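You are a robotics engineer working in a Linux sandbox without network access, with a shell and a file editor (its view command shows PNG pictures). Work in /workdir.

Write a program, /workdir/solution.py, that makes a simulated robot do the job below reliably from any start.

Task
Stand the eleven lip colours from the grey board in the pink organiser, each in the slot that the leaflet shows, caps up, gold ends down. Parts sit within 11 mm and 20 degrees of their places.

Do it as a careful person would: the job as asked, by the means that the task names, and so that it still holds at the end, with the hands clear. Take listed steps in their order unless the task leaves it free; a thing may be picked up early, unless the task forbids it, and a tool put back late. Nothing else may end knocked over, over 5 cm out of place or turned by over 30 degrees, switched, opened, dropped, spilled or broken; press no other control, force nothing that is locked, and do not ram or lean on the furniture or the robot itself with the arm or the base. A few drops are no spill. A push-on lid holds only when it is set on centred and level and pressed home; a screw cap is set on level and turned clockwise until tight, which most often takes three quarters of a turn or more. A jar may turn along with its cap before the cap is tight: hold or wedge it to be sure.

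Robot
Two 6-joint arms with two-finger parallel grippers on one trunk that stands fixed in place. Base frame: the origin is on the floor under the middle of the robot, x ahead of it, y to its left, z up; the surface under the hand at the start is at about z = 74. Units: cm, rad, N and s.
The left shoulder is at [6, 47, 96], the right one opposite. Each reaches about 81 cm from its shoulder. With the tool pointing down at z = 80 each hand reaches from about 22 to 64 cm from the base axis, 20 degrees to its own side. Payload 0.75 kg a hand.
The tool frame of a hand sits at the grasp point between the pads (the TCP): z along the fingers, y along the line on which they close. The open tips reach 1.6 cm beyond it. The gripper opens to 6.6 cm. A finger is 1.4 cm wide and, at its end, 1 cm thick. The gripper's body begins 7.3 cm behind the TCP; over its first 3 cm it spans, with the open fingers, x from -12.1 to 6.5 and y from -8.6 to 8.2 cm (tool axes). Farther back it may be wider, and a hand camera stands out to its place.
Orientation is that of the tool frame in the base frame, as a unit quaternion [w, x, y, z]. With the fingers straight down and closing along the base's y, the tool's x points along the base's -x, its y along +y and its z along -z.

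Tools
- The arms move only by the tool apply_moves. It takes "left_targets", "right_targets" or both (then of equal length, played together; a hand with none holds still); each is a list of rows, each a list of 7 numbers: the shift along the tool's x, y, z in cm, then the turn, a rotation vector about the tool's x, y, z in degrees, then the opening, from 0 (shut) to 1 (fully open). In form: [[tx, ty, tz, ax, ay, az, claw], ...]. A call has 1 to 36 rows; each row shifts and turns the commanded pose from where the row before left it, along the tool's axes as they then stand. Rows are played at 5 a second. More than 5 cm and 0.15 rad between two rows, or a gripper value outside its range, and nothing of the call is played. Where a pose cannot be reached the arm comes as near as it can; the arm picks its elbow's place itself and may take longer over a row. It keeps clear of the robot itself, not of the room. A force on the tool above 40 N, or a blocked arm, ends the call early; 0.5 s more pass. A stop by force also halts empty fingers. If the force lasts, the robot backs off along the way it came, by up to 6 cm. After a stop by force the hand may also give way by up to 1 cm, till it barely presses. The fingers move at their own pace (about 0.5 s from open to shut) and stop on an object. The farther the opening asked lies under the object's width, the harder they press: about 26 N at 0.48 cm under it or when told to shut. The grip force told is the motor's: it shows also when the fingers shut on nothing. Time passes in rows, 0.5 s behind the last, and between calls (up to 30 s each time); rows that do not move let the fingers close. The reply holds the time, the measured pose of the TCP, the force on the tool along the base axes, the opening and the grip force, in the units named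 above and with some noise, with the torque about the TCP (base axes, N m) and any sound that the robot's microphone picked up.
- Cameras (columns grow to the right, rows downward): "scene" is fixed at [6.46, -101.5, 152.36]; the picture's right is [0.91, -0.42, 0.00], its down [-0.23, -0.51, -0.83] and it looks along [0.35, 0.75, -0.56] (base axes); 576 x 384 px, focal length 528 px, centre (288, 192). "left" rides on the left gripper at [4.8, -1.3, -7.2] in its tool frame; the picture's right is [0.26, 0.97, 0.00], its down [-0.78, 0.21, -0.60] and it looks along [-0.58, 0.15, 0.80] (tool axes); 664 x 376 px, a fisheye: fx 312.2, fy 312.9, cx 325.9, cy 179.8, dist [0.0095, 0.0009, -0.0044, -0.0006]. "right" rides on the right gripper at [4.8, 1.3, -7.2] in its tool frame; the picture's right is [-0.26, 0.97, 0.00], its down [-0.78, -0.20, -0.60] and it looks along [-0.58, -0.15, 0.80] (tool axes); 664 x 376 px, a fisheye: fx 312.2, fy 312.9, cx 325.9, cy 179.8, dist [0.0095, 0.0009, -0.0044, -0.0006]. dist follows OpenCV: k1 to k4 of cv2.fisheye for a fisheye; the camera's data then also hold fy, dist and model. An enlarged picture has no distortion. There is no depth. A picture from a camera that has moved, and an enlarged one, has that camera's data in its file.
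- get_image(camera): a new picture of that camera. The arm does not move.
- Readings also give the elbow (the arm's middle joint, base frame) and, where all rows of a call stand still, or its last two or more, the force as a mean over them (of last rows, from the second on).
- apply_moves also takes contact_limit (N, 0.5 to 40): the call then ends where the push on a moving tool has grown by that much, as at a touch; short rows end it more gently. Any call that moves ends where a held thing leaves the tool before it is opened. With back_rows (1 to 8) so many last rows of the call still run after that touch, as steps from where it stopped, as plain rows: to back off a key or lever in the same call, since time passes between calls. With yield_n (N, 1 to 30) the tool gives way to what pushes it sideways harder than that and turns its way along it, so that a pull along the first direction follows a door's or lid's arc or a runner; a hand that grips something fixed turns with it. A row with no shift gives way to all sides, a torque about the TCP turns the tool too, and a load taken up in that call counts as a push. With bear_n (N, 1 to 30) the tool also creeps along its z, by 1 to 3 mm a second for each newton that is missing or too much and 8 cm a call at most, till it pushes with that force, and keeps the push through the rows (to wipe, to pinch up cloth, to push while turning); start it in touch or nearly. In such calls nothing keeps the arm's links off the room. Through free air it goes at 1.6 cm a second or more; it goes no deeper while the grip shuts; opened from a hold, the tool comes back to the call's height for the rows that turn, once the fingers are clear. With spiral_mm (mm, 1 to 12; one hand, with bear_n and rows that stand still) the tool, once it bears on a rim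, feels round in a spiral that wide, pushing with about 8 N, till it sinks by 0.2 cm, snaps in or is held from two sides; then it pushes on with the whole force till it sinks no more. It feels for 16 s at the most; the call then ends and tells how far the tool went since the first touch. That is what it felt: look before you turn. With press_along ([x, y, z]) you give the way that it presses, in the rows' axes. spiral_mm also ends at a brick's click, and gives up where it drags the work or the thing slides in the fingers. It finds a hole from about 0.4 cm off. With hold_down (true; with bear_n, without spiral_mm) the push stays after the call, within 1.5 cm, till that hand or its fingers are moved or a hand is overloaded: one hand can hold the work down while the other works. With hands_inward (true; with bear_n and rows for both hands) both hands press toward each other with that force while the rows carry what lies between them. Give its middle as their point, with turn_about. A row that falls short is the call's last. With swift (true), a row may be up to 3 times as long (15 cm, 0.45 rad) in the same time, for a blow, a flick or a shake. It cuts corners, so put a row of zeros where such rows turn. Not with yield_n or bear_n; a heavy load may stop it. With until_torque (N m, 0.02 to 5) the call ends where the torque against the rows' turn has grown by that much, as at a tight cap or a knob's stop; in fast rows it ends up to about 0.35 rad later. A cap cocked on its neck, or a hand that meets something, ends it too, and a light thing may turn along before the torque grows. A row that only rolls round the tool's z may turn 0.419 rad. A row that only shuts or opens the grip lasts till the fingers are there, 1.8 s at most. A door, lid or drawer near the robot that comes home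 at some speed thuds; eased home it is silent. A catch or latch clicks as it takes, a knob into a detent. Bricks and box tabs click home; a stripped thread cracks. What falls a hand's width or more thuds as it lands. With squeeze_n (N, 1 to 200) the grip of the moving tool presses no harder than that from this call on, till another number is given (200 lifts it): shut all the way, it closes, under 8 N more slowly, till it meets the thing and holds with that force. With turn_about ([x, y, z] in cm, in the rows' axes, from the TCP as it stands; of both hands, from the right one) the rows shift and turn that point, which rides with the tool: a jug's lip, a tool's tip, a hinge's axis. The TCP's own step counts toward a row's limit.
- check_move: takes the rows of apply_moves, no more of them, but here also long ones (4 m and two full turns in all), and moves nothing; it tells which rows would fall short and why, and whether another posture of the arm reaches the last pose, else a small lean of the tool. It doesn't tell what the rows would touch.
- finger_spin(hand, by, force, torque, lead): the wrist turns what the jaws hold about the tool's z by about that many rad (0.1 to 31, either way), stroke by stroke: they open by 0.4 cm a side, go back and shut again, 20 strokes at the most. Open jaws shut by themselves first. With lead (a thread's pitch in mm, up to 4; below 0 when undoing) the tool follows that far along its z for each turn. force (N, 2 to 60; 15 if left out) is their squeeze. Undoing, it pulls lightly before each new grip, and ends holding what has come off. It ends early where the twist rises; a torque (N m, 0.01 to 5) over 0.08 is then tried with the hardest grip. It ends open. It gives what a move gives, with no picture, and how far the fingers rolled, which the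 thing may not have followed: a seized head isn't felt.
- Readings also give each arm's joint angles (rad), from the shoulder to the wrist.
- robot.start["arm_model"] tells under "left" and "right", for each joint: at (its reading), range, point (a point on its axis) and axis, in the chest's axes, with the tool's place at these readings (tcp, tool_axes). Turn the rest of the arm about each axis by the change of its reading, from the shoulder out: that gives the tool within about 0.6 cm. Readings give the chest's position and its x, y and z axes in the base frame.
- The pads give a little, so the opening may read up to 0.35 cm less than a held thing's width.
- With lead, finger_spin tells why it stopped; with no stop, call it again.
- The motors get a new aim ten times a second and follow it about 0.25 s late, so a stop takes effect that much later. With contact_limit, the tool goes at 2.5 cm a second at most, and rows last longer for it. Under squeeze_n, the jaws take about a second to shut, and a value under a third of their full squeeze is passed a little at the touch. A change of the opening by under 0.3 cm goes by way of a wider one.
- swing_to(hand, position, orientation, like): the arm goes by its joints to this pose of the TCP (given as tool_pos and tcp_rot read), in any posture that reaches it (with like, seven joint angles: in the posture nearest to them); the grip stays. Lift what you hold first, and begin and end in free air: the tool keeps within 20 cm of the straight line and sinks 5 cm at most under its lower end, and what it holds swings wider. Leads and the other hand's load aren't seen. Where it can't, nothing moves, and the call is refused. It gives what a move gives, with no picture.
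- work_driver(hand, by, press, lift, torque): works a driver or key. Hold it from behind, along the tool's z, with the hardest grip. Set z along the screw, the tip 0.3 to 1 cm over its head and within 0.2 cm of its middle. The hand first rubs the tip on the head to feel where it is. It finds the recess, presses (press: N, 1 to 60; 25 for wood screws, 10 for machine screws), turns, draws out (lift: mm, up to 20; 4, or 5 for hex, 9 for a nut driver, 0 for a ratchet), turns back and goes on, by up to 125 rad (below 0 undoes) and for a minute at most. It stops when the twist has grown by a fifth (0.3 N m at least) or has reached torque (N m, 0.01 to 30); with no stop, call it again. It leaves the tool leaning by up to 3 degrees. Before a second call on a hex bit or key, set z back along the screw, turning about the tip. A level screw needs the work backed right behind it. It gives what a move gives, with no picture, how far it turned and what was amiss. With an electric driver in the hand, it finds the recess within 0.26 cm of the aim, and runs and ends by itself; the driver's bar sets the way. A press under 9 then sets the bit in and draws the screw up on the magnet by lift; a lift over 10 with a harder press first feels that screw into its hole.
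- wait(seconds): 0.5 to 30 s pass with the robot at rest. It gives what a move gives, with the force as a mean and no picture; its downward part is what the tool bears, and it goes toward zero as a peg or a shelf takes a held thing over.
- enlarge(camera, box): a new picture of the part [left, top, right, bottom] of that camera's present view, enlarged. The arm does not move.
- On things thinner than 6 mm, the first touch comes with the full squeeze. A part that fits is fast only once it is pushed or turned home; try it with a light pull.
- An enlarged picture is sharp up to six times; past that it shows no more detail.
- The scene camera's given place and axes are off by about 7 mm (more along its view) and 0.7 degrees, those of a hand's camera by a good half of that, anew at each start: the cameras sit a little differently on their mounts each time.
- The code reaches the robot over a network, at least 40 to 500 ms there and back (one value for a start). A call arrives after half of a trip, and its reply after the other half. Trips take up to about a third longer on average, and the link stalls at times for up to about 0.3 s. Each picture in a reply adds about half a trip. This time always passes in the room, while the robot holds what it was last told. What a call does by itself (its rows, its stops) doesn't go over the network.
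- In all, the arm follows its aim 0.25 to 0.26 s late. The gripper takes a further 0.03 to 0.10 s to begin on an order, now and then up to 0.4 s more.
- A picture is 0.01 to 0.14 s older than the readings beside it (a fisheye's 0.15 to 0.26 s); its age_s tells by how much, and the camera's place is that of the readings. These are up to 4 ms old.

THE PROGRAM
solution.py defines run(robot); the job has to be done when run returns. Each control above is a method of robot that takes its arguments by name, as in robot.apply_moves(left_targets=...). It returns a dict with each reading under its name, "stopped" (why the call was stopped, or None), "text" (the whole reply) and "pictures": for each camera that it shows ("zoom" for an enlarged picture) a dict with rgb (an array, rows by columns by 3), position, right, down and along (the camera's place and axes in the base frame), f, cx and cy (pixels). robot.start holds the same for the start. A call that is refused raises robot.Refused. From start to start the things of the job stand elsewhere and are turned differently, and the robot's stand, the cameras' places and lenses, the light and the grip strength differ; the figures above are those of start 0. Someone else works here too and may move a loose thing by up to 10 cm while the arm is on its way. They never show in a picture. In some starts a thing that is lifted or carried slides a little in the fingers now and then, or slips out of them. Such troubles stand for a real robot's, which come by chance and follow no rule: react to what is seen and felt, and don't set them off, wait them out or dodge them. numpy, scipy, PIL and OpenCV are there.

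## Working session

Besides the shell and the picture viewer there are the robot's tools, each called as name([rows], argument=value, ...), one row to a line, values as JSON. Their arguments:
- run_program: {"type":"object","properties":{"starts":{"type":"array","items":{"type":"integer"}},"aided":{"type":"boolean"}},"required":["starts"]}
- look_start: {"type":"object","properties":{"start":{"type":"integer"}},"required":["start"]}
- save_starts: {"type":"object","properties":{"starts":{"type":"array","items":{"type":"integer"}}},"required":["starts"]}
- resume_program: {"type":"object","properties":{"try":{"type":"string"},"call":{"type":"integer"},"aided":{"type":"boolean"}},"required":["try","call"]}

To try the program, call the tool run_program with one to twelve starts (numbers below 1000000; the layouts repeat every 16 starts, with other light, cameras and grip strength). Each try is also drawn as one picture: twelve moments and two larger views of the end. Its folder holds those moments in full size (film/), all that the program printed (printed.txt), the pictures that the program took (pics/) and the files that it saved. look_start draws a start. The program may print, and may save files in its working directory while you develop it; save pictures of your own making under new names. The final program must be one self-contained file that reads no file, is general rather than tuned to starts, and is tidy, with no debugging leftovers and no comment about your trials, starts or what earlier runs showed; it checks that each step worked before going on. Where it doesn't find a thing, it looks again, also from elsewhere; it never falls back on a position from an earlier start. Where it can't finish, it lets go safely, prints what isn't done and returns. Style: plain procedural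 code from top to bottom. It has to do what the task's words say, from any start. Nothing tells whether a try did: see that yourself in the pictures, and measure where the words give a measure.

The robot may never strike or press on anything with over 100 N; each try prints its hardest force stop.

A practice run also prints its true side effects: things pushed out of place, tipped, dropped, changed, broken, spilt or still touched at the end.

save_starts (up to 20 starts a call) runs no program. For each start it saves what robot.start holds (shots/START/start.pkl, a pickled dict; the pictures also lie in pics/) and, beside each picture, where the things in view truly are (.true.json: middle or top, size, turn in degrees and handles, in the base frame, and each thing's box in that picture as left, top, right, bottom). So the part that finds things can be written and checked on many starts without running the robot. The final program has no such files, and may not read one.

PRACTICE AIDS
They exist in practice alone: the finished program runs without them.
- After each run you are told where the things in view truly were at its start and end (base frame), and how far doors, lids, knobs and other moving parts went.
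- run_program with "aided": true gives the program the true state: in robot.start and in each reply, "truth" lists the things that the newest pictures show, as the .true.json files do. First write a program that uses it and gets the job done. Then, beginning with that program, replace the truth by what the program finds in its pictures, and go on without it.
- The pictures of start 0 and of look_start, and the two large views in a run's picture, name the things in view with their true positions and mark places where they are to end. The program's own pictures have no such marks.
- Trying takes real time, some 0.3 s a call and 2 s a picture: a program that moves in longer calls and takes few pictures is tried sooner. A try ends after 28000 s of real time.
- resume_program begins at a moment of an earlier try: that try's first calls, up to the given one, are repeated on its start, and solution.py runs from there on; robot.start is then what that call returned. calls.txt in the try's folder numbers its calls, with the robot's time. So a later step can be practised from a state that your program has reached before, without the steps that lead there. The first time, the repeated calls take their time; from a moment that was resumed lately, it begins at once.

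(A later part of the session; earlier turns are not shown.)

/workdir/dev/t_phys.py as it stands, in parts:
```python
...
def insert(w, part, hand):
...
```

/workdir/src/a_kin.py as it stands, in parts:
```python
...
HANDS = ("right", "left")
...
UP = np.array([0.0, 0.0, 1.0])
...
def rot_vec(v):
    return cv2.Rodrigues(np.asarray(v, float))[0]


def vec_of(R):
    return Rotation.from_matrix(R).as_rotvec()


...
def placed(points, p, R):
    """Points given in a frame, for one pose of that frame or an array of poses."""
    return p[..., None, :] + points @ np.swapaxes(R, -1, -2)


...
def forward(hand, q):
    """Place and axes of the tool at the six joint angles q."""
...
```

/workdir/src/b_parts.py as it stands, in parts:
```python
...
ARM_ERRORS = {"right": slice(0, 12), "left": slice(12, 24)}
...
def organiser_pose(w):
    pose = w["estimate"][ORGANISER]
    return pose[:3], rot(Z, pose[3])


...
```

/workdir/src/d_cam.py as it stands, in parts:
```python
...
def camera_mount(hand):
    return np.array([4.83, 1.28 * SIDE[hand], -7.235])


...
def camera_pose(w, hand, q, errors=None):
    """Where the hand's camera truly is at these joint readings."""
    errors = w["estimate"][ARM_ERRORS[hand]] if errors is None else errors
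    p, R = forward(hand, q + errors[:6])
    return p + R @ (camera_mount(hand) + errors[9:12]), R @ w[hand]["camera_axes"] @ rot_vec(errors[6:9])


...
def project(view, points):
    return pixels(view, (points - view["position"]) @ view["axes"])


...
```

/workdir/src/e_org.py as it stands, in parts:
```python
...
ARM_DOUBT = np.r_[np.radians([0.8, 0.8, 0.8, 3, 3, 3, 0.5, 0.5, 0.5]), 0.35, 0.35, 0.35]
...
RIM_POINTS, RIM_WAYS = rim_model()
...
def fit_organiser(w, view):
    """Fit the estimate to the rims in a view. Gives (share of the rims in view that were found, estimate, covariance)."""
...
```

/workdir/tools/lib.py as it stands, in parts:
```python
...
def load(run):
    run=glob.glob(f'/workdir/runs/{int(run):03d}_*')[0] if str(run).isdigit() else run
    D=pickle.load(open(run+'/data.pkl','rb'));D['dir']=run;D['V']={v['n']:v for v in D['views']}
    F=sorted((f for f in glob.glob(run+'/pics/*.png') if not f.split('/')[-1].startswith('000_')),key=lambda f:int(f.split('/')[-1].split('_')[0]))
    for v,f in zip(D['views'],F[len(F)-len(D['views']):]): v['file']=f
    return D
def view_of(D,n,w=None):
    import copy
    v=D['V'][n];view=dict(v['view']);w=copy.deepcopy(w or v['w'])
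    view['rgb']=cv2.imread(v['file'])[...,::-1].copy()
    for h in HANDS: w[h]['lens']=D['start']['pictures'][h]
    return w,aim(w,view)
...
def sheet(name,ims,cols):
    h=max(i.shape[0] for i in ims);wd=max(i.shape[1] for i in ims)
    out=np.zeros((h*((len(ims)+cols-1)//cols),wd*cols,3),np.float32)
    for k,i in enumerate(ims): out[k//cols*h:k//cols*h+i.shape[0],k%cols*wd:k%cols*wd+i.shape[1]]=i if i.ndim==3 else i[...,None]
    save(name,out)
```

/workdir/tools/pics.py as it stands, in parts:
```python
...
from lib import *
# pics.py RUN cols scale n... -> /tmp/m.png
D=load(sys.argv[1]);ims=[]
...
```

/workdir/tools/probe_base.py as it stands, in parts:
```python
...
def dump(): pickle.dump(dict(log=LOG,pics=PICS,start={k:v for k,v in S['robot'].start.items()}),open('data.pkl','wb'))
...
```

```bash
cd /workdir; cat src/g_plan.py dev/t_phys.py tools/offplan.py
```

```text
# ---------------------------------------------------------------- planning
SLANTS = np.radians([45, 55, 65, 75])  # between the fingers and a part that is held by its cap
GRIP_BELOW_TOP = 1.25
PICK_GAP = 3.4
TIP_ROOM = 0.25  # between the fingertips and the board
LIFT = 4.5
GOOD = 0.45  # a merit with which a move is safe enough; merits are 1 at best, and below 0 if something is in the way


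def make_grasp(hand, part, offset, way, slant):
    """A grip on a lying part, so far from its middle, with the tool's pose in axes that have the cap toward x.

    The fingers lean from the cap's end (way 1) or the foot's (way -1), and the camera is on that side."""
    x = np.array([way * np.sin(slant), 0, -np.cos(slant)])
    z = np.array([-way * np.cos(slant), 0, -np.sin(slant)])
    height = 1.6 * np.sin(slant) + 0.55 * abs(np.cos(slant)) + TIP_ROOM - part["radius"]
    p, R = np.array([offset, 0, 0]) - z * height / np.sin(slant), np.column_stack([x, np.cross(z, x), z])
    return dict(hand=hand, p=p, R=R, slant=slant, held=dict(part, foot=([-part["length"] / 2, 0, 0] - p) @ R, axis=R[X]))


def grasp_pose(grasp, centre, turn):
    return centre + rot(Z, turn) @ grasp["p"], rot(Z, turn) @ grasp["R"]


def pick_merits(w, part, grasp, centres, turns):
    """How good the grasp is, for the part lying at each of these places."""
    hand, (p, R) = grasp["hand"], grasp_pose(grasp, centres, turns)
    merits = -np.maximum(strain(hand, p, R), strain(hand, p + LIFT * UP, R))
    able = np.isfinite(merits)
    fingers, body = hand_clearance(w, p[able], R[able], PICK_GAP, part)
    merits[able] += np.minimum(1, np.minimum((fingers - 0.05) / 0.7, (body - 0.3) / 1.1))
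    return merits


def merit_here(w, part, grasp):
    return pick_merits(w, part, grasp, middle(part)[None], heading_of(part["axis"])[None])[0]


def insertion_pose(w, held, bearing, lean, depth):
    """Tool pose that holds the part so deep in its slot, leaning to the front, with the fingers pointing to the bearing.

    The bearing is counted from the organiser's back."""
    _, O = organiser_pose(w)
    ahead = unit(UP - held["axis"] * held["axis"][Z])
    R = O @ rot(X, lean) @ rot(Z, bearing + np.pi / 2) @ np.array([ahead, np.cross(held["axis"], ahead), held["axis"]])
    foot = slot_mouth(w, held) + O @ [0, np.tan(lean) * (depth - 0.65), -depth]
    return foot - R @ held["foot"], R


def plan_insertion(w, hand, held):
    """Best way to bring a part held like this into its slot: merit, bearing, lean and depth."""
    if held["kind"] == "tint":  # square: its faces must stay along the slot's walls
        sides, twists = grid([0, -90, 90], [0, -8, 8]).T
    else:
        sides, twists = np.arange(-180, 180, 10), 0
    bearings = np.radians(sides + twists)
    best = dict(merit=-np.inf)
    for lean, depth, cost in ((0, 1.6, 0), (0, 1.1, 0.15), (6, 1.3, 0.2), (-6, 1.3, 0.2), (11, 1.3, 0.35)):
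        if lean < 0 and held["row"] < 2:
            continue
        p, R = insertion_pose(w, held, bearings, np.radians(lean), depth)
        fingers, body = hand_clearance(w, p, R, 2 * held["radius"] + 0.4, held)
        merits = np.minimum(1, np.minimum((fingers + 0.3) / 0.7, (body - 0.2) / 1.2)) - cost - np.abs(twists) / 80 - np.abs(sides) / 3000
        merits -= np.max([strain(hand, p + step, R) for step in (0, (depth + 4) * UP, entry_step(w, held, 1), entry_step(w, held, -1))], 0)
        if merits.max() > best["merit"]:
            best = dict(merit=merits.max(), bearing=bearings[merits.argmax()], lean=np.radians(lean), depth=depth)
    return best


def entry_step(w, part, side):
    """From the slot to the place before it (side 1) or behind it (side -1) from which the part is brought in."""
    return organiser_pose(w)[1] @ [0, -2.5 * side if side > 0 or part["row"] == 2 else 0, 3.5]


def cap_grasps(w, part):
    """Grips on the cap that let the part go into its slot, each with the merit of that."""
    grasps = [make_grasp(hand, part, part["length"] / 2 - GRIP_BELOW_TOP, 1, slant) for hand in HANDS for slant in SLANTS]
    for grasp in grasps:
        grasp["merit"] = plan_insertion(w, grasp["hand"], grasp["held"])["merit"] - 0.2 * abs(grasp["slant"] - np.radians(58))
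    return [grasp for grasp in grasps if grasp["merit"] > -np.inf]


def carry_grasps(part):
    """Grips that serve to lay the part elsewhere."""
    reach = part["length"] / 2 - 1.8
    return [dict(make_grasp(hand, part, offset, way, slant), merit=1 - 0.03 * abs(offset) - 0.12 * abs(slant - np.radians(85)))
            for hand in HANDS for offset in (0, -reach, reach) for way in (1, -1) for slant in np.radians([45, 60, 75, 90, 105, 120])]


def free_places(w, part):
    """Middles and headings at which the part can lie on free felt, and what each costs."""
    x, y, turns = grid(np.arange(-12, 12.1, 2), np.arange(-26, 26.1, 2), np.radians(np.arange(0, 360, 15))).T
    centres = from_board(w, np.column_stack([x, y, np.full(len(x), part["radius"])]))
    rods = rod_points(dict(part, foot=centres - heading(turns) * part["length"] / 2, axis=heading(turns)))
    edge = (BOARD_HALF - np.abs(on_board(w, rods)[..., :2])).min((1, 2))
    room = clearance(w, rods, part).min(1)
    cost = 0.002 * norm(centres - middle(part)) + 0.06 * np.maximum(4 - room, 0) + 0.05 * np.maximum(5 - edge, 0)
    free = (edge > 2) & (room > 2.3)
    return centres[free], turns[free], cost[free]


def plan_move(w, part, later=None):
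    """The next move for a part: merit, grasp and, unless it goes into its slot now, the place to lay it.

    With a later state of the world the part is only laid down, at a place where it can be taken then."""
    finals = cap_grasps(later or w, part)
    if not finals:
        return dict(merit=-np.inf)
    direct = [dict(merit=-np.inf)]
    for grasp in [] if later else finals:
        pick = merit_here(w, part, grasp)
        direct.append(dict(merit=min(pick, grasp["merit"]) + 0.1 * (pick + grasp["merit"] - 2), grasp=grasp, place=None))
    best = max(direct, key=lambda move: move["merit"])
    ceiling = max(grasp["merit"] for grasp in finals)
    if best["merit"] > min(0.6, ceiling - 0.25):
        return best

    # Work back from the slot: what is the part worth at each place, with one more laying allowed in each round?
    centres, turns, cost = free_places(w, part)
    if not len(cost):
        return best
    worth = np.max([np.minimum(pick_merits(later or w, part, grasp, centres, turns), grasp["merit"]) for grasp in finals], 0)
    grasps = carry_grasps(part)
    here = np.array([min(merit_here(w, part, grasp), grasp["merit"]) for grasp in grasps])
    laying = np.array([np.minimum(pick_merits(later or w, part, grasp, centres, turns), grasp["merit"]) for grasp in grasps])
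    for _ in range(3):
        onward = np.minimum(laying, worth) - cost + 0.05 * (np.maximum(laying, -9) + np.maximum(worth, -9) - 2)
        merits = np.minimum(here, onward.max(1)) + 0.05 * (np.maximum(here, -9) - 1) - 0.08
        g = merits.argmax()
        if merits[g] > best["merit"]:
            best = dict(merit=merits[g], grasp=grasps[g], place=(centres[onward[g].argmax()], turns[onward[g].argmax()]))
        worth = np.maximum(worth, np.minimum(laying, onward.max(1, keepdims=True)).max(0) - 0.12)
    return best


def with_standing(w, parts):
    names = [part["name"] for part in parts]
    return dict(w, parts=[stood(w, part) if part["name"] in names else part for part in w["parts"]])


def row_order(w, parts):
    """The parts of one row from the left or from the right, whichever leaves the fingers more room."""
    def merit(order):
        merits = [max([-9] + [grasp["merit"] for grasp in cap_grasps(with_standing(w, order[:i]), part)]) for i, part in enumerate(order)]
        return min(merits) + np.mean(merits)

    return max(parts, parts[::-1], key=merit)


def shut_in(w, later, part):
    """Is the part easy to take now, but no longer in that later state?"""
    now, then = (max(merit_here(world, part, grasp) for grasp in carry_grasps(part)) for world in (w, later))
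    return then < min(GOOD, now - 0.2)

def true_part(p):
    c, k = p["name"].split(); return _D["truth"].get(c + (" lipstick" if k == "lipstick" else " lip " + k))

def from_truth(w, only=None):
    o = _D["truth"]["pink stepped organiser"]
    off = np.r_[w["estimate"][24:26] - o["centre"][:2], board_height(w) - 74.8]
    b = _D["truth"]["grey felt board"]; w["board"] = np.array([*b["centre"][:2], np.radians(b["yaw"] + 90)])
    for p in w["parts"]:
        t = true_part(p)
        if t and p["state"] in ("lost", "lying") and (only is None or p is only):
            a = heading(np.radians(t["yaw"] + 90))
            if only is not None and a @ p["axis"] < 0: a = -a
            p.update(axis=a, foot=np.array(t["centre"]) + off * [.5, .5, 1] - a * p["length"] / 2, state="lying")

def point_error(w, hand, point, target):
    p, R = tool_pose(w, hand)
    return p + R @ point - target

def lower(w, hand, point, target, heights):
    for h in heights:
        nudge(w, hand, point, target + h * UP); say("  lower", h, point_error(w, hand, point, target + h * UP), w[hand]["force"])

def pick(w, part, grasp):
    hand = grasp["hand"]; use(w, hand); set_gap(w, hand, PICK_GAP)
    p, R = grasp_pose(grasp, middle(part), heading_of(part["axis"]))
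    travel(w, hand, joints_for(w, hand, p + LIFT * UP, R))
    take_view(w, hand); say("pregrasp", part["name"]); from_truth(w, part)
    p, R = grasp_pose(grasp, middle(part), heading_of(part["axis"]))
    follow(w, hand, line(w, hand, tool_pose(w, hand), (p + 1.6 * UP, R)), 2)
    say("  above", point_error(w, hand, np.zeros(3), p + 1.6 * UP), np.degrees(vec_of(tool_pose(w, hand)[1] @ R.T)))
    lower(w, hand, np.zeros(3), p, (0.6, 0))
    set_gap(w, hand, 0); say("gap", w[hand]["gap"])
    p, R = tool_pose(w, hand)
    w[hand]["held"] = dict(part, foot=(part["foot"] - p) @ R * [1, 0, 1], axis=unit(part["axis"] @ R * [1, 0, 1])); part["state"] = "held"
    take_view(w, hand); say("closed")
    shift(w, hand, LIFT * UP)

def lay(w, part, grasp, place):
    hand = grasp["hand"]
    p, R = grasp_pose(grasp, *place)
    travel(w, hand, joints_for(w, hand, p + LIFT * UP, R))
    take_view(w, hand); say("prelay")
    follow(w, hand, line(w, hand, tool_pose(w, hand), (p + 1.6 * UP, R)), 2)
    lower(w, hand, np.zeros(3), p, (0.6, 0.05))
    set_gap(w, hand, PICK_GAP); w[hand]["held"] = None
    part.update(state="lying", axis=heading(place[1]), foot=place[0] - heading(place[1]) * part["length"] / 2)
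    shift(w, hand, LIFT * UP); take_view(w, hand); say("laid", place[0], np.degrees(place[1]), true_part(part))

def insert(w, part, hand):
    held = w[hand]["held"]
    plan = plan_insertion(w, hand, held); say("plan", plan)
    pose = lambda: insertion_pose(w, held, plan["bearing"], plan["lean"], plan["depth"])
    p, R = pose()
    travel(w, hand, joints_for(w, hand, p + entry_step(w, part, 1 if np.cos(plan["bearing"]) > -0.1 else -1), R))
    say("entry", sight_organiser(w, take_view(w, hand), 0.1), true_part(part))
    p, R = pose()
    follow(w, hand, line(w, hand, tool_pose(w, hand), (p + (plan["depth"] + 1.3) * UP, R)), 2)
    tp, tR = tool_pose(w, hand)
    v = take_view(w, hand, tp + tR @ held["foot"], 110)
    say("hover", sight_organiser(w, take_view(w, hand), 0.05), true_part(part), "foot", tp + tR @ held["foot"])
    p, R = pose(); target = p + R @ held["foot"]
    lower(w, hand, held["foot"], target, (plan["depth"] + 0.6, plan["depth"] + 0.2, plan["depth"] / 2, 0))
    take_view(w, hand); say("in", true_part(part))
    set_gap(w, hand, w[hand]["gap"] + 0.7); w[hand]["held"] = None
    part.update(stood(w, part))
    shift(w, hand, 4 * UP)
    say("after", sight_organiser(w, take_view(w, hand), 0.1), true_part(part), "slot", slot_mouth(w, part))

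def run(robot):
    w = begin(robot)
    use(w, "right")
    ok = locate_organiser(w); say("located", ok)
    if not ok: return
    for hand in HANDS:
        calibrate(w, hand)
        s = SIDE[hand]
        for x, y in ((47, -4 - 12 * s), (40, -4 - 22 * s), (54, -4 - 22 * s)):
            v = look_at(w, hand, np.array([x, y, 75.7]), 29)
            say("survey", hand, x, y, v is not None)
    from_truth(w)
    for row in (2, 1, 0):
        for part in row_order(w, [p for p in w["parts"] if p["row"] == row]):
            for k in range(4):
                m = plan_move(w, part)
                say("move", part["name"], float(m["merit"]), "grasp" in m and (m["grasp"]["hand"], np.degrees(m["grasp"]["slant"])), m.get("place"))
                if m["merit"] < -0.2: break
                pick(w, part, m["grasp"])
                if m["place"] is None:
                    insert(w, part, m["grasp"]["hand"]); break
                lay(w, part, m["grasp"], m["place"])
    for hand in HANDS: park(w, hand)
import sys;sys.path.insert(0,'/workdir/tools')
from lib import *
def true_name(p):
    c,k=p['name'].split();return c+(' lipstick' if k=='lipstick' else ' lip '+k)
def truth_world(T):
    w=dict(parts=leaflet_parts(),estimate=np.zeros(28))
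    o=T['pink stepped organiser'];w['estimate'][24:28]=[*o['centre'][:2],74.8,np.radians(o['yaw'])]
    b=T['grey felt board'];w['board']=np.array([*b['centre'][:2],np.radians(b['yaw']+90)])
    for p in w['parts']:
        t=T[true_name(p)]
        p['axis']=heading(np.radians(t['yaw']+90));p['foot']=np.array(t['centre'])-p['axis']*p['length']/2;p['state']='lying'
    return w
def things_of(s):
    T={'brown lipstick':dict(centre=[58.7,16.6,75.8],yaw=100)}
    for c in('scene','left','right'):
        for t in json.load(open(f'/workdir/shots/{s%16}/pics/000_{c}.true.json'))['things']: T[t['name']]=t
    return T
def lay(part,m):
    c,t=m['place'];part.update(axis=heading(t),foot=c-heading(t)*part['length']/2);return f" {m['grasp']['hand'][0]}{m['merit']:.1f}>"
if __name__=='__main__':
  for s in map(int,sys.argv[1:]):
    w=truth_world(things_of(s));out=[];t0=time.time();n=0
    for row in(2,1,0):
      for part in row_order(w,[p for p in w['parts'] if p['row']==row]):
        later=with_standing(w,[part])
        for o in w['parts']:
            if o is not part and o['state']=='lying' and shut_in(w,later,o):
                m=plan_move(w,o,with_standing(w,[p for p in w['parts'] if p['row']>o['row'] or p is part]))
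                out.append('EARLY '+o['name'][:3]+(lay(o,m) if 'place' in m else ' NONE'));n+=1
        txt=part['name'][:3]+'['
        for k in range(4):
            m=plan_move(w,part)
            if 'grasp' not in m: txt+='NONE';break
            if m['place'] is None:
                g=m['grasp'];pl=plan_insertion(w,g['hand'],g['held'])
                txt+=f" {g['hand'][0].upper()}{m['merit']:.1f} s{np.degrees(g['slant']):.0f} b{np.degrees(pl['bearing']):.0f} l{np.degrees(pl['lean']):.0f} d{pl['depth']}";break
            txt+=lay(part,m);n+=1
        out.append(txt.replace('[ ','[')+']');part.update(stood(w,part))
    print(s,f'{time.time()-t0:.0f}s n={n}',' '.join(out).replace(' l0','').replace(' d1.6','').replace('0.','.'),flush=True)
```

```bash
cd /workdir; for s in 100 103 109; do echo == $s; cat runs/010_start$s/log.txt | cut -c1-170; done
```

```text
== 100
[5] fit_organiser 0.6 [41.57 -0.27 74.93] 128.47 0.6s
[5] fit_organiser 0.26 [42.25 -4.16 74.79] 216.76 0.5s
[5] fit_organiser 0.28 [42.66 -2.83 74.74] 308.19 0.5s
[5] fit_organiser 0.29 [42.62 -1.72 74.74] 36.32 0.4s
[7] fit_organiser 0.39 [44.41 -0.23 74.83] 124.69 0.5s
[7] fit_organiser 0.34 [43.25 -1.81 74.86] 38.81 0.4s
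[7] fit_organiser 0.2 [39.17 -0.67 74.93] 218.36 0.5s
[7] fit_organiser 0.34 [41.05 -1.22 74.88] 308.95 0.4s
[10] fit_organiser 0.31 [46.92  3.37 74.78] 305.76 0.5s
[10] fit_organiser 0.48 [40.62 -1.52 74.89] 131.15 0.5s
[10] fit_organiser 0.32 [44.56 -0.33 74.85] 38.18 0.5s
[10] fit_organiser 0.34 [44.48 -1.41 74.82] 220.78 0.3s
[13] fit_organiser 0.03 [59.12  9.66 74.94] 256.06 0.5s
[13] fit_organiser 0.03 [58.57  5.47 74.93] 307.71 0.5s
[13] fit_organiser 0.06 [59.92  6.67 74.93] 41.84 0.5s
[13] fit_organiser 0.05 [58.64  6.4  74.94] 123.75 0.5s
[16] fit_organiser 0.03 [71.05 -9.42 75.02] 321.63 0.5s
[16] fit_organiser 0.08 [66.91 -1.63 74.92] 155.3 0.5s
[16] fit_organiser 0.04 [62.85 18.13 74.95] 207.67 0.4s
[16] fit_organiser 0.06 [46.96 25.61 74.87] 72.91 0.5s
[19] fit_organiser 0.67 [41.11  0.64 74.78] 137.39 0.3s
[19] fit_organiser 0.44 [44.9   0.27 74.93] 42.98 0.3s
[19] fit_organiser 0.25 [42.65  0.31 74.86] 312.44 0.3s
[19] fit_organiser 0.33 [44.6   0.22 74.89] 217.47 0.3s
[21] fit_organiser 0.68 [41.25 -1.4  74.8 ] 138.39 0.4s
[21] fit_organiser 0.34 [41.75 -2.25 74.79] 47.98 0.4s
[21] fit_organiser 0.3 [ 4.333e+01 -4.000e-02  7.478e+01] 229.44 0.3s
[21] fit_organiser 0.29 [39.98 -1.92 74.78] 316.88 0.4s
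[21] located True
[23] fit_organiser 0.85 [40.78 -1.46 74.84] 138.33 0.2s
[26] fit_organiser 0.12 [40.64 -2.22 74.72] 136.2 0.2s
[26] fit_organiser 0.2 [43.64  2.99 74.89] 134.35 0.3s
[26] fit_organiser 0.08 [37.49 -3.19 74.64] 319.92 0.3s
[26] fit_organiser 0.05 [34.05 11.03 74.75] 272.16 0.4s
[26] fit_organiser 0.15 [40.31  4.52 74.88] 223.04 0.3s
[29] fit_organiser 0.24 [41.28 -2.27 74.73] 135.82 0.2s
[29] fit_organiser 0.06 [45.58  1.49 74.82] 135.82 0.3s
[29] fit_organiser 0.03 [45.27  3.68 74.94] 319.32 0.4s
[29] fit_organiser 0.06 [ 44.81 -12.86  74.89] 273.0 0.4s
[29] fit_organiser 0.0 [ 66.   -21.    74.84] 5.0 0.0s
[32] fit_organiser 0.49 [41.29 -0.96 74.8 ] 135.84 0.2s
[34] fit_organiser 0.97 [41.75 -0.09 74.55] 133.19 0.2s
[37] fit_organiser 0.67 [ 4.195e+01 -6.000e-02  7.448e+01] 132.44 0.2s
[39] fit_organiser 0.95 [ 4.185e+01 -6.000e-02  7.453e+01] 133.5 0.2s
[41] fit_organiser 0.95 [ 4.182e+01 -5.000e-02  7.466e+01] 133.81 0.2s
[43] fit_organiser 0.97 [ 4.197e+01 -4.000e-02  7.451e+01] 133.7 0.2s
[43] calibrate right True [-0.92 -0.2   0.23  3.77 -0.79 -6.33 -0.22  0.18 -0.22] [-0.16  0.09 -0.01] 7.7s
[45] survey right 47 -16 True
[47] survey right 40 -26 True
[49] survey right 54 -26 True
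[52] fit_organiser 0.92 [42.41 -0.39 74.5 ] 133.13 0.5s
[55] fit_organiser 0.9 [42.26 -0.29 74.5 ] 133.43 0.3s
[55] REFUSED apply_moves row 15 steps farther than a row can; nothing moved
== 103
[5] fit_organiser 0.88 [48.05 -4.48 74.73] 346.9 0.5s
[5] fit_organiser 0.36 [46.58 -3.61 74.71] 255.0 0.5s
[5] fit_organiser 0.37 [47.7  -5.49 74.66] 74.93 0.5s
[5] fit_organiser 0.3 [47.49 -5.1  74.68] 167.01 0.5s
[7] fit_organiser 0.9 [48.05 -4.37 74.78] 346.29 0.4s
[7] fit_organiser 0.24 [47.6  -3.1  74.75] 256.42 0.5s
[7] fit_organiser 0.33 [49.25 -5.94 74.76] 76.67 0.5s
[7] fit_organiser 0.08 [48.94 -2.11 74.67] 167.03 0.5s
[7] located True
[9] fit_organiser 0.94 [47.84 -4.55 74.7 ] 346.53 0.2s
[12] fit_organiser 0.97 [48.23 -3.73 74.71] 344.68 0.3s
[14] fit_organiser 0.95 [47.81 -3.88 74.77] 344.72 0.2s
[16] fit_organiser 0.95 [47.89 -3.8  74.91] 345.02 0.2s
[18] fit_organiser 0.91 [47.89 -3.88 74.86] 344.77 0.2s
[20] fit_organiser 0.94 [47.85 -3.86 74.89] 344.96 0.2s
[22] fit_organiser 0.97 [47.92 -3.89 74.92] 345.15 0.2s
[22] calibrate right True [-0.24 -1.19  1.31  0.32  0.92  2.16 -0.17  0.02  0.18] [0.65 0.05 0.22] 1.6s
[24] survey right 47 -16 True
[26] survey right 40 -26 True
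[28] survey right 54 -26 True
[31] fit_organiser 0.95 [47.9  -3.85 74.9 ] 345.17 0.4s
[34] fit_organiser 0.92 [47.9  -3.87 74.97] 345.09 0.3s
[36] fit_organiser 0.06 [47.94 -3.91 74.97] 345.03 0.2s
[36] fit_organiser 0.23 [46.45 -7.61 74.95] 344.37 0.4s
[36] fit_organiser 0.0 [ 49.8  -38.4   74.97] 5.0 0.2s
[36] fit_organiser 0.27 [47.34  0.5  75.  ] 165.73 0.3s
[36] fit_organiser 0.07 [ 45.65 -13.52  74.97] 137.07 0.3s
[38] fit_organiser 0.15 [48.04 -3.98 74.84] 344.98 0.1s
[38] fit_organiser 0.66 [46.82 -4.26 74.96] 343.93 0.4s
[38] fit_organiser 0.12 [45.65 -2.57 74.97] 254.39 0.4s
[38] fit_organiser 0.38 [47.89 -3.29 74.97] 74.62 0.4s
[38] fit_organiser 0.08 [55.   12.77 74.97] 240.29 0.3s
[41] fit_organiser 0.12 [46.46 -4.27 74.96] 343.92 0.2s
[41] fit_organiser 0.87 [48.76 -3.45 74.82] 346.67 0.5s
[41] fit_organiser 0.26 [49.92  1.85 74.89] 166.65 0.5s
[41] fit_organiser 0.39 [72.43 -3.16 74.95] 72.44 0.2s
[41] fit_organiser 0.07 [68.42 -4.03 74.95] 189.36 0.4s
[43] fit_organiser 0.08 [48.68 -3.47 74.81] 346.54 0.2s
[43] fit_organiser 0.32 [47.14 -7.04 74.79] 344.6 0.3s
[43] fit_organiser 0.08 [ 42.74 -12.61  74.81] 165.23 0.4s
[43] fit_organiser 0.14 [ 45.27 -36.23  74.82] 5.39 0.2s
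[43] fit_organiser 0.06 [ 44.23 -30.7   74.82] 193.07 0.3s
[45] fit_organiser 0.53 [48.2  -3.36 75.04] 345.66 0.2s
[47] fit_organiser 0.08 [48.46 -3.84 74.89] 345.29 0.2s
[47] fit_organiser 0.75 [46.96 -3.85 75.06] 344.83 0.4s
[47] fit_organiser 0.23 [48.34  1.34 75.06] 164.4 0.4s
[47] fit_organiser 0.26 [45.96 -2.34 75.04] 254.48 0.4s
[47] fit_organiser 0.07 [52.7  11.58 75.03] 243.2 0.5s
[49] fit_organiser 0.1 [47.21 -3.99 75.1 ] 345.22 0.2s
[49] fit_organiser 0.81 [48.22 -3.04 75.08] 345.58 0.4s
[49] fit_organiser 0.16 [ 49.23 -10.56  75.09] 164.97 0.5s
[49] fit_organiser 0.11 [71.85 -7.4  75.06] 326.86 0.5s
[49] fit_organiser 0.06 [67.37 -8.76 75.06] 190.16 0.5s
[49] calibrate left True [ 0.39  0.63 -0.8  -1.23  1.28  1.8  -0.89  0.5   0.09] [ 0.41  0.2  -0.27] 21.9s
[51] survey left 47 8 True
[53] survey left 40 18 True
[55] survey left 54 18 True
== 109
[5] fit_organiser 0.81 [43.23 -7.81 74.72] 339.29 0.5s
[5] fit_organiser 0.32 [42.49 -8.56 74.65] 65.98 0.4s
[5] fit_organiser 0.28 [42.86 -8.72 74.53] 159.79 0.4s
[5] fit_organiser 0.08 [42.8  -8.12 74.89] 90.01 0.5s
[7] fit_organiser 0.85 [42.74 -7.9  74.56] 341.07 0.3s
[7] fit_organiser 0.27 [43.66 -9.89 74.7 ] 70.01 0.3s
[7] fit_organiser 0.15 [43.55 -5.52 74.72] 160.05 0.3s
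[7] fit_organiser 0.24 [42.24 -6.78 74.69] 250.36 0.4s
[7] located True
[9] fit_organiser 0.21 [42.04 -8.07 74.64] 344.7 0.2s
[9] fit_organiser 0.73 [42.54 -7.81 74.69] 341.34 0.4s
[9] fit_organiser 0.2 [46.56 -7.35 74.57] 73.19 0.4s
[9] fit_organiser 0.18 [40.33 -5.27 74.55] 252.32 0.5s
[9] fit_organiser 0.15 [43.78 -5.15 74.55] 161.12 0.4s
[12] fit_organiser 0.95 [42.92 -7.38 74.94] 338.49 0.3s
[14] fit_organiser 0.19 [42.42 -8.45 75.34] 337.26 0.2s
[14] fit_organiser 0.95 [41.19 -7.85 74.83] 335.93 0.3s
[14] fit_organiser 0.27 [42.29 -6.68 74.87] 64.39 0.4s
[14] fit_organiser 0.3 [39.12 -8.36 74.89] 246.7 0.4s
[14] fit_organiser 0.27 [43.21 -2.94 74.85] 156.07 0.4s
[16] fit_organiser 0.92 [42.12 -7.39 74.71] 337.78 0.2s
[19] fit_organiser 0.92 [42.18 -7.43 74.88] 338.8 0.2s
[19] REFUSED apply_moves row 19 steps farther than a row can; nothing moved
```

View /workdir/start0/pics/000_scene.png

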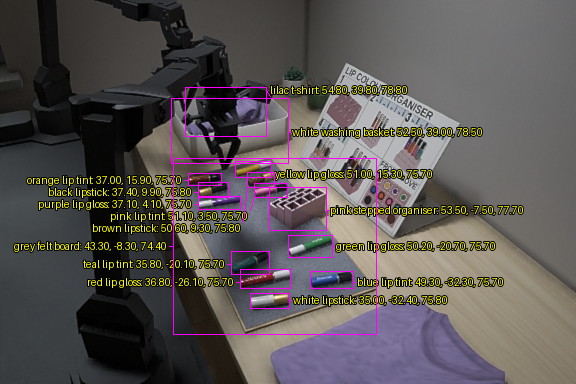

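```bash
cd /workdir; cat > /tmp/ov.py <<'E'
import sys;sys.path.insert(0,'/workdir/tools')
from lib import *
ims=[]
for a in sys.argv[2:]:
    s,n=a.split(':');D=load(f'/workdir/runs/{s}');w,v=view_of(D,int(n));im=v['rgb'].copy()
    pl,R=organiser_pose(w)
    for u in project(v,placed(RIM_POINTS,pl,R)): cv2.circle(im,tuple(np.round(u).astype(int).tolist()),1,(0,255,0),-1)
    cv2.putText(im,a[4:],(4,18),0,.6,(255,255,0),2);ims.append(im)
sheet('/tmp/m.png',ims,int(sys.argv[1]))
E
python /tmp/ov.py 2 010_start100:7 010_start100:26 010_start100:29 010_start103:36 010_start103:43 010_start109:14
```

```text
(no output)
```

View /tmp/m.png

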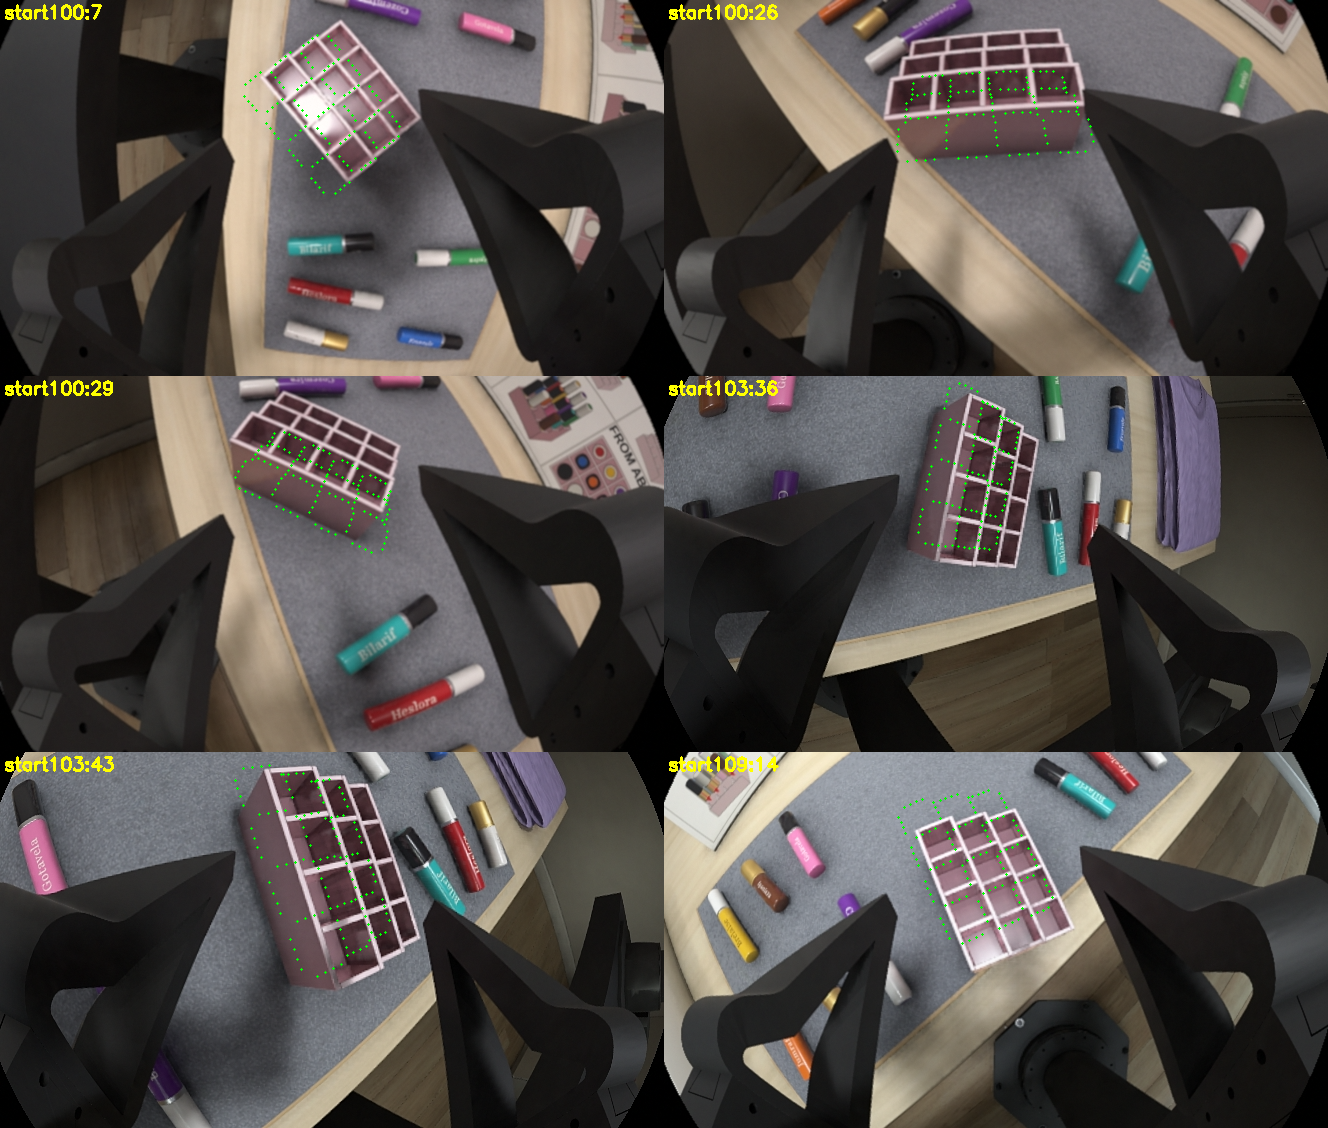

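```bash
cd /workdir; cat > tools/pnp.py <<'E'
import sys;sys.path.insert(0,'/workdir/tools')
from lib import *
import lib
def free_pose(w,view):
    """camera pose in the world given organiser pose in w (fixed); returns share, pos, axes"""
    best=(0,None,None)
    hand=view['hand'];sl=ARM_ERRORS[hand]
    for it in range(3):
        c=np.zeros(28);c[sl.start+6:sl.start+9]=np.radians(4);c[sl.start+9:sl.start+12]=1.5;c+=1e-5
        w['covariance']=np.diag(c**2)
        sh,e,_=fit_organiser(w,view)
        if sh>best[0]: best=(sh,*camera_pose(w,hand,view['q'],e[sl]))
        if sh>0.3: w['estimate']=e
        else: break
    return best
out={}
for d in sys.argv[1:]:
    D=load(d);o=[v['truth']['pink stepped organiser'] for v in D['views'] if v['truth'] and 'pink stepped organiser' in v['truth']][0]
    res=[]
    last=D['views'][-1]['w']
    for v in D['views']:
        if v['zoom']: continue
        w,view=view_of(D,v['n'],last);w['parts']=[]
        w['estimate'][24:28]=[*o['centre'][:2],74.8,np.radians(o['yaw'])]
        sh,p,A=free_pose(w,view)
        if sh>0.6: res.append(dict(n=v['n'],hand=view['hand'],q=view['q'],p=p,A=A,share=sh,axes=w[view['hand']]['camera_axes'],org=w['estimate'][24:28].copy()))
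        print(v['n'],view['hand'][0],round(sh,2),end='; ')
    print();pickle.dump(res,open(d+'/pnp.pkl','wb'))
E
time python tools/pnp.py runs/010_start10{0,1,2,3,4,9}
```

```text
5 r 0.88; 7 r 0.92; 10 l 0.81; 13 r 0.94; 16 l 0.85; 19 r 0.88; 21 r 0.92; 23 r 0.94; 26 r 0.92; 29 r 0.96; 32 r 0.93; 34 r 0.97; 37 r 0.96; 39 r 0.96; 41 r 0.97; 43 r 0.97; 45 r 0; 47 r 0.94; 49 r 0; 52 l 0.92; 55 l 0.97; 
5 r 0.9; 7 r 0.9; 9 r 0.85; 12 r 0.95; 
5 r 0.87; 7 r 0.89; 9 r 0.97; 12 r 0.97; 14 r 0.97; 
5 r 0.88; 7 r 0.9; 9 r 0.94; 12 r 0.94; 14 r 0.95; 16 r 0.95; 18 r 0.97; 20 r 0.95; 22 r 0.95; 24 r 0.94; 26 r 0.93; 28 r 0.95; 31 l 0.95; 34 l 0.93; 36 l 0.96; 38 l 0.89; 41 l 0.93; 43 l 0.95; 45 l 0.97; 47 l 0.95; 49 l 0.81; 51 l 0.91; 53 l 0.57; 55 l 0; 
5 r 0.94; 7 r 0.94; 9 r 0.94; 12 r 0.97; 14 r 0.94; 17 r 0.97; 20 r 0.97; 22 r 0.9; 24 r 0.97; 26 r 0.96; 28 r 0.97; 30 r 0.86; 33 l 0.97; 36 l 0.97; 39 l 0.96; 42 l 0.76; 44 l 0.94; 47 l 0.77; 49 l 0.75; 51 l 0; 53 l 0; 55 l 0; 
5 r 0.81; 7 r 0.85; 9 r 0.85; 12 r 0.94; 14 r 0.95; 16 r 0.92; 19 r 0.94; 
real	1m40.635s
user	1m40.164s
sys	0m6.602s
```

```bash
cd /workdir; cat > tools/fit3.py <<'E'
import sys;sys.path.insert(0,'/workdir/tools')
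from lib import *
from scipy.optimize import least_squares
def resid(r,hand,e):
    p,R=forward(hand,r['q']+e[:6]);P=p+R@(camera_mount(hand)+e[9:12]);A=R@r['axes']@rot_vec(e[6:9])
    o=r['org'][:3]+4.5*UP
    # organiser point as seen from camera, and rotation
    return (o-P)@A-(o-r['p'])@r['A'], np.degrees(vec_of(A.T@r['A']))
for d in sys.argv[1:]:
    res=pickle.load(open(d+'/pnp.pkl','rb'))
    for hand in HANDS:
        rs=[r for r in res if r['hand']==hand and r['share']>0.75]
        if len(rs)<6: continue
        def f(x):
            out=[]
            for r in rs:
                r=dict(r,org=r['org'].copy());a,b=resid(r,hand,x[:12]);out+= [a/[.05,.05,.1],b/[.4,.4,.2]]
            return np.r_[np.concatenate(out),x[:12]/ARM_DOUBT]
        s=least_squares(f,np.zeros(12))
        print(d,hand,np.degrees(s.x[:9]),s.x[9:12])
        for r in rs: print('  ',r['n'],r['q'],*resid(r,hand,s.x))
E
python tools/fit3.py runs/010_start10{0,3,4,9}
```

```text
runs/010_start100 right [-1.17 -0.32  0.36  4.04 -0.28 -6.17 -0.03  0.05 -0.2 ] [-0.12  0.12 -0.48]
   5 [0.69 0.56 1.02 0.34 1.32 1.96] [-0.02  0.16  0.16] [ 0.4   0.51 -0.32]
   7 [0.8  0.57 1.13 0.3  1.21 2.06] [ 0.09  0.01 -0.23] [0.73 0.2  0.09]
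   13 [0.45 0.58 0.93 0.38 1.83 1.08] [-0.24 -0.05 -0.  ] [-0.07  0.44 -0.22]
   19 [0.77 0.56 0.96 0.4  1.69 1.34] [-0.03  0.11 -0.28] [ 0.04  0.42 -0.28]
   21 [0.8  0.69 0.93 0.32 1.3  1.96] [ 0.1   0.   -0.11] [ 0.79  0.84 -0.02]
   23 [0.77 0.67 1.05 0.35 1.24 1.94] [ 0.04 -0.09 -0.01] [0.38 0.57 0.07]
   26 [ 1.03  0.37  2.18 -2.75  0.42 -0.36] [ 0.03 -0.08 -0.04] [-0.1  -0.24  0.67]
   29 [ 0.87  0.22  2.24  2.65  0.3  -0.08] [-0.06  0.09  0.09] [-0.24  0.13 -0.19]
   32 [ 1.01  0.56  1.43 -0.33  0.76 -2.59] [-0.23  0.08  0.03] [ 0.08 -1.06  0.05]
   34 [ 1.26  1.05  0.54 -0.8   1.65 -1.81] [0.19 0.01 0.13] [-0.33 -0.53 -0.15]
   37 [0.75 0.5  1.73 0.94 0.56 0.45] [ 0.13  0.11 -0.17] [-0.36  0.52  0.01]
   39 [ 1.18  0.43  1.78 -0.95  0.48  2.6 ] [-0.02 -0.14 -0.13] [ 0.34 -0.26 -0.14]
   41 [ 1.21  1.01  0.67 -0.57  1.49  2.32] [0.03 0.03 0.08] [0.6  0.2  0.25]
   43 [0.68 0.96 0.52 0.46 1.79 0.5 ] [-0.21 -0.18  0.3 ] [-0.6  -0.34  0.63]
   47 [0.38 0.37 1.45 0.26 1.62 0.69] [ 0.21 -0.07  0.14] [0.08 0.41 0.34]
runs/010_start103 right [-0.47 -0.6   0.35  0.16  0.77  2.03 -0.4  -0.04  0.05] [0.65 0.12 0.43]
   5 [0.69 0.56 1.01 0.33 1.33 1.97] [ 0.11 -0.04  0.  ] [-0.7  -0.14 -0.05]
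   7 [0.66 0.71 0.96 0.36 1.22 1.9 ] [-0.15  0.13 -0.06] [-0.69 -0.42 -0.35]
   9 [0.66 0.68 0.96 0.35 1.21 1.88] [ 0.02 -0.09  0.18] [-0.3  -0.66 -0.07]
   12 [ 0.93  0.42  2.04 -2.26  0.39 -0.55] [ 0.23 -0.2  -0.1 ] [0.2  0.06 0.81]
   14 [ 1.29  1.12  0.67 -1.1   1.51 -2.47] [ 0.08 -0.42 -0.21] [0.34 0.28 0.18]
   16 [ 0.66  0.49  1.76  0.75  0.29 -2.77] [-0.04  0.1  -0.23] [0.21 0.35 0.14]
   18 [ 0.67  0.44  2.22  2.68  0.78 -0.49] [-0.09  0.1   0.02] [-0.42 -0.09 -1.13]
   20 [0.69 0.49 1.71 0.92 0.34 1.41] [-0.21  0.01  0.02] [ 0.14 -0.72  0.11]
   22 [ 0.99  0.54  1.43 -0.56  0.94 -0.75] [ 0.11 -0.11 -0.01] [0.62 0.06 0.72]
   24 [ 0.84  0.7   0.92 -0.41  1.63 -1.57] [-0.1  -0.08  0.02] [ 1.18 -0.05  0.31]
   26 [ 0.74  0.41  1.41 -0.32  1.59 -1.09] [0.02 0.49 0.28] [ 0.16  0.07 -0.63]
   28 [ 0.6   0.65  1.   -0.44  1.52 -1.77] [0.01 0.09 0.07] [ 0.43 -0.06  0.69]
runs/010_start103 left [ 0.34  0.45 -0.3  -2.04  1.19  1.74 -0.02  0.24  0.15] [ 0.26 -0.23  0.27]
   31 [0.72 0.73 0.96 0.48 1.2  1.05] [ 0.01  0.78 -0.45] [-0.74  0.02  0.79]
   34 [ 0.92  0.58  1.82 -2.64  0.26 -0.65] [-0.07  0.1   0.16] [-0.26  0.86 -1.04]
   36 [ 0.79  0.46  1.6   0.2   0.33 -2.65] [-0.18  0.    0.22] [ 0.24 -1.15  0.33]
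   38 [ 0.97  0.98  0.63 -0.28  1.19 -2.64] [ 0.29 -0.05 -0.18] [0.56 0.87 0.11]
   41 [ 0.85  0.51  2.07  2.92  0.63 -0.56] [-0.1  -0.17 -0.33] [-0.23  0.66  0.35]
   43 [0.72 0.62 1.62 1.43 0.25 1.89] [0.21 0.36 0.29] [-0.71 -0.26  0.29]
   45 [ 1.05  0.6   1.47 -0.63  0.49  2.16] [ 0.32 -0.16  0.15] [ 1.08  1.55 -1.16]
   47 [ 0.97  0.94  0.66 -0.18  1.19  2.48] [-0.45 -0.13 -0.13] [ 0.18 -1.73 -0.19]
   49 [0.43 0.68 1.67 1.66 1.03 0.57] [-0.1  -0.06  0.04] [-0.82  0.51 -0.09]
   51 [0.59 0.64 1.   0.44 1.35 1.55] [ 0.08 -0.69  0.24] [0.44 0.47 0.06]
runs/010_start104 right [-0.18 -0.14  0.32  0.8  -0.57 -2.36  0.17  0.02  0.08] [ 0.22 -0.63  0.26]
   5 [0.69 0.56 1.   0.33 1.33 1.96] [-0.   -0.02  0.14] [-0.01 -0.43 -0.09]
   7 [0.48 0.65 0.99 0.32 1.22 1.98] [-0.05  0.02 -0.01] [-0.36  0.44  0.21]
   9 [0.48 0.68 0.95 0.32 1.25 2.  ] [-0.01 -0.   -0.03] [-0.34  0.66  0.27]
   12 [ 0.78  0.5   2.06 -2.51  0.6  -1.43] [-0.02  0.01 -0.06] [-0.35 -0.05 -0.14]
   14 [ 1.13  1.09  0.85 -1.21  1.56 -1.82] [ 0.08 -0.02 -0.01] [-0.02 -0.15  0.16]
   17 [0.49 0.47 2.02 2.51 0.46 0.19] [ 0.03 -0.02 -0.02] [0.   0.16 0.1 ]
   20 [ 0.47  0.46  1.52  0.25  0.66 -2.44] [-0.04 -0.04 -0.04] [0.3  0.07 0.  ]
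   22 [ 0.45  0.95  0.7   0.28  1.39 -2.62] [0.04 0.01 0.03] [ 0.39  0.02 -0.03]
   24 [ 0.9   0.63  1.34 -0.84  1.05 -1.5 ] [0.   0.03 0.02] [0.11 0.12 0.04]
   26 [ 0.84  0.47  1.27 -0.44  1.33 -1.9 ] [-0.04  0.01 -0.02] [ 0.23 -0.15  0.09]
   28 [ 0.82  0.16  1.75 -0.48  1.27 -1.61] [-0.04  0.03  0.02] [-0.22  0.29 -0.22]
   30 [ 0.58  0.44  1.35 -0.42  1.18 -2.13] [ 0.05 -0.   -0.03] [-0.    0.24  0.04]
runs/010_start104 left [ 0.51  0.14 -0.54 -0.75  0.16  0.52 -0.1  -0.06 -0.11] [ 0.41  0.11 -0.34]
   33 [0.83 0.93 0.71 0.25 0.81 2.26] [-0.02  0.02  0.05] [ 0.13 -0.03  0.09]
   36 [ 1.11  1.05  0.94 -1.29  0.65 -2.61] [ 0.03 -0.01 -0.05] [-0.15  0.43  0.03]
   39 [ 0.82  0.74  1.54  2.7   0.39 -0.32] [ 0.01  0.   -0.  ] [-0.03 -0.14 -0.06]
   42 [ 0.77  0.96  0.99  0.6   0.37 -2.91] [-0.    0.01 -0.03] [-0.05 -0.1   0.02]
   44 [ 0.93  0.77  1.51 -2.77  0.45 -0.56] [-0.01 -0.02 -0.02] [-0.1  -0.06 -0.12]
   47 [0.71 0.97 1.11 1.52 0.37 1.97] [-0.    0.    0.01] [ 0.04 -0.13  0.02]
runs/010_start109 right [-1.04 -0.87  0.22  2.14  0.78  0.5  -0.79  0.1   0.09] [0.3  0.08 0.23]
   5 [0.69 0.57 1.   0.33 1.33 1.96] [-0.06  0.17  0.16] [-0.57  1.14 -0.55]
   7 [0.67 0.46 1.37 0.37 1.08 1.85] [ 0.2  -0.19 -0.31] [-0.32  0.05 -0.47]
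   9 [0.67 0.43 1.4  0.36 1.06 1.86] [ 0.01 -0.03  0.3 ] [-0.23 -0.31 -0.51]
   12 [ 1.01  0.3   2.27 -2.32  0.5  -0.4 ] [0.09 0.09 0.05] [ 0.17 -0.46  1.55]
   14 [ 1.18  1.01  0.59 -0.78  1.81 -1.57] [-0.15 -0.1  -0.09] [ 1.01 -0.46 -0.24]
   16 [ 0.91  0.43  1.67 -0.3   0.65 -2.88] [-0.11  0.14  0.19] [-0.92  0.43  0.43]
   19 [ 0.68  0.33  2.49  2.73  0.91 -0.6 ] [ 0.03 -0.1  -0.31] [ 0.11 -0.42 -0.24]
```

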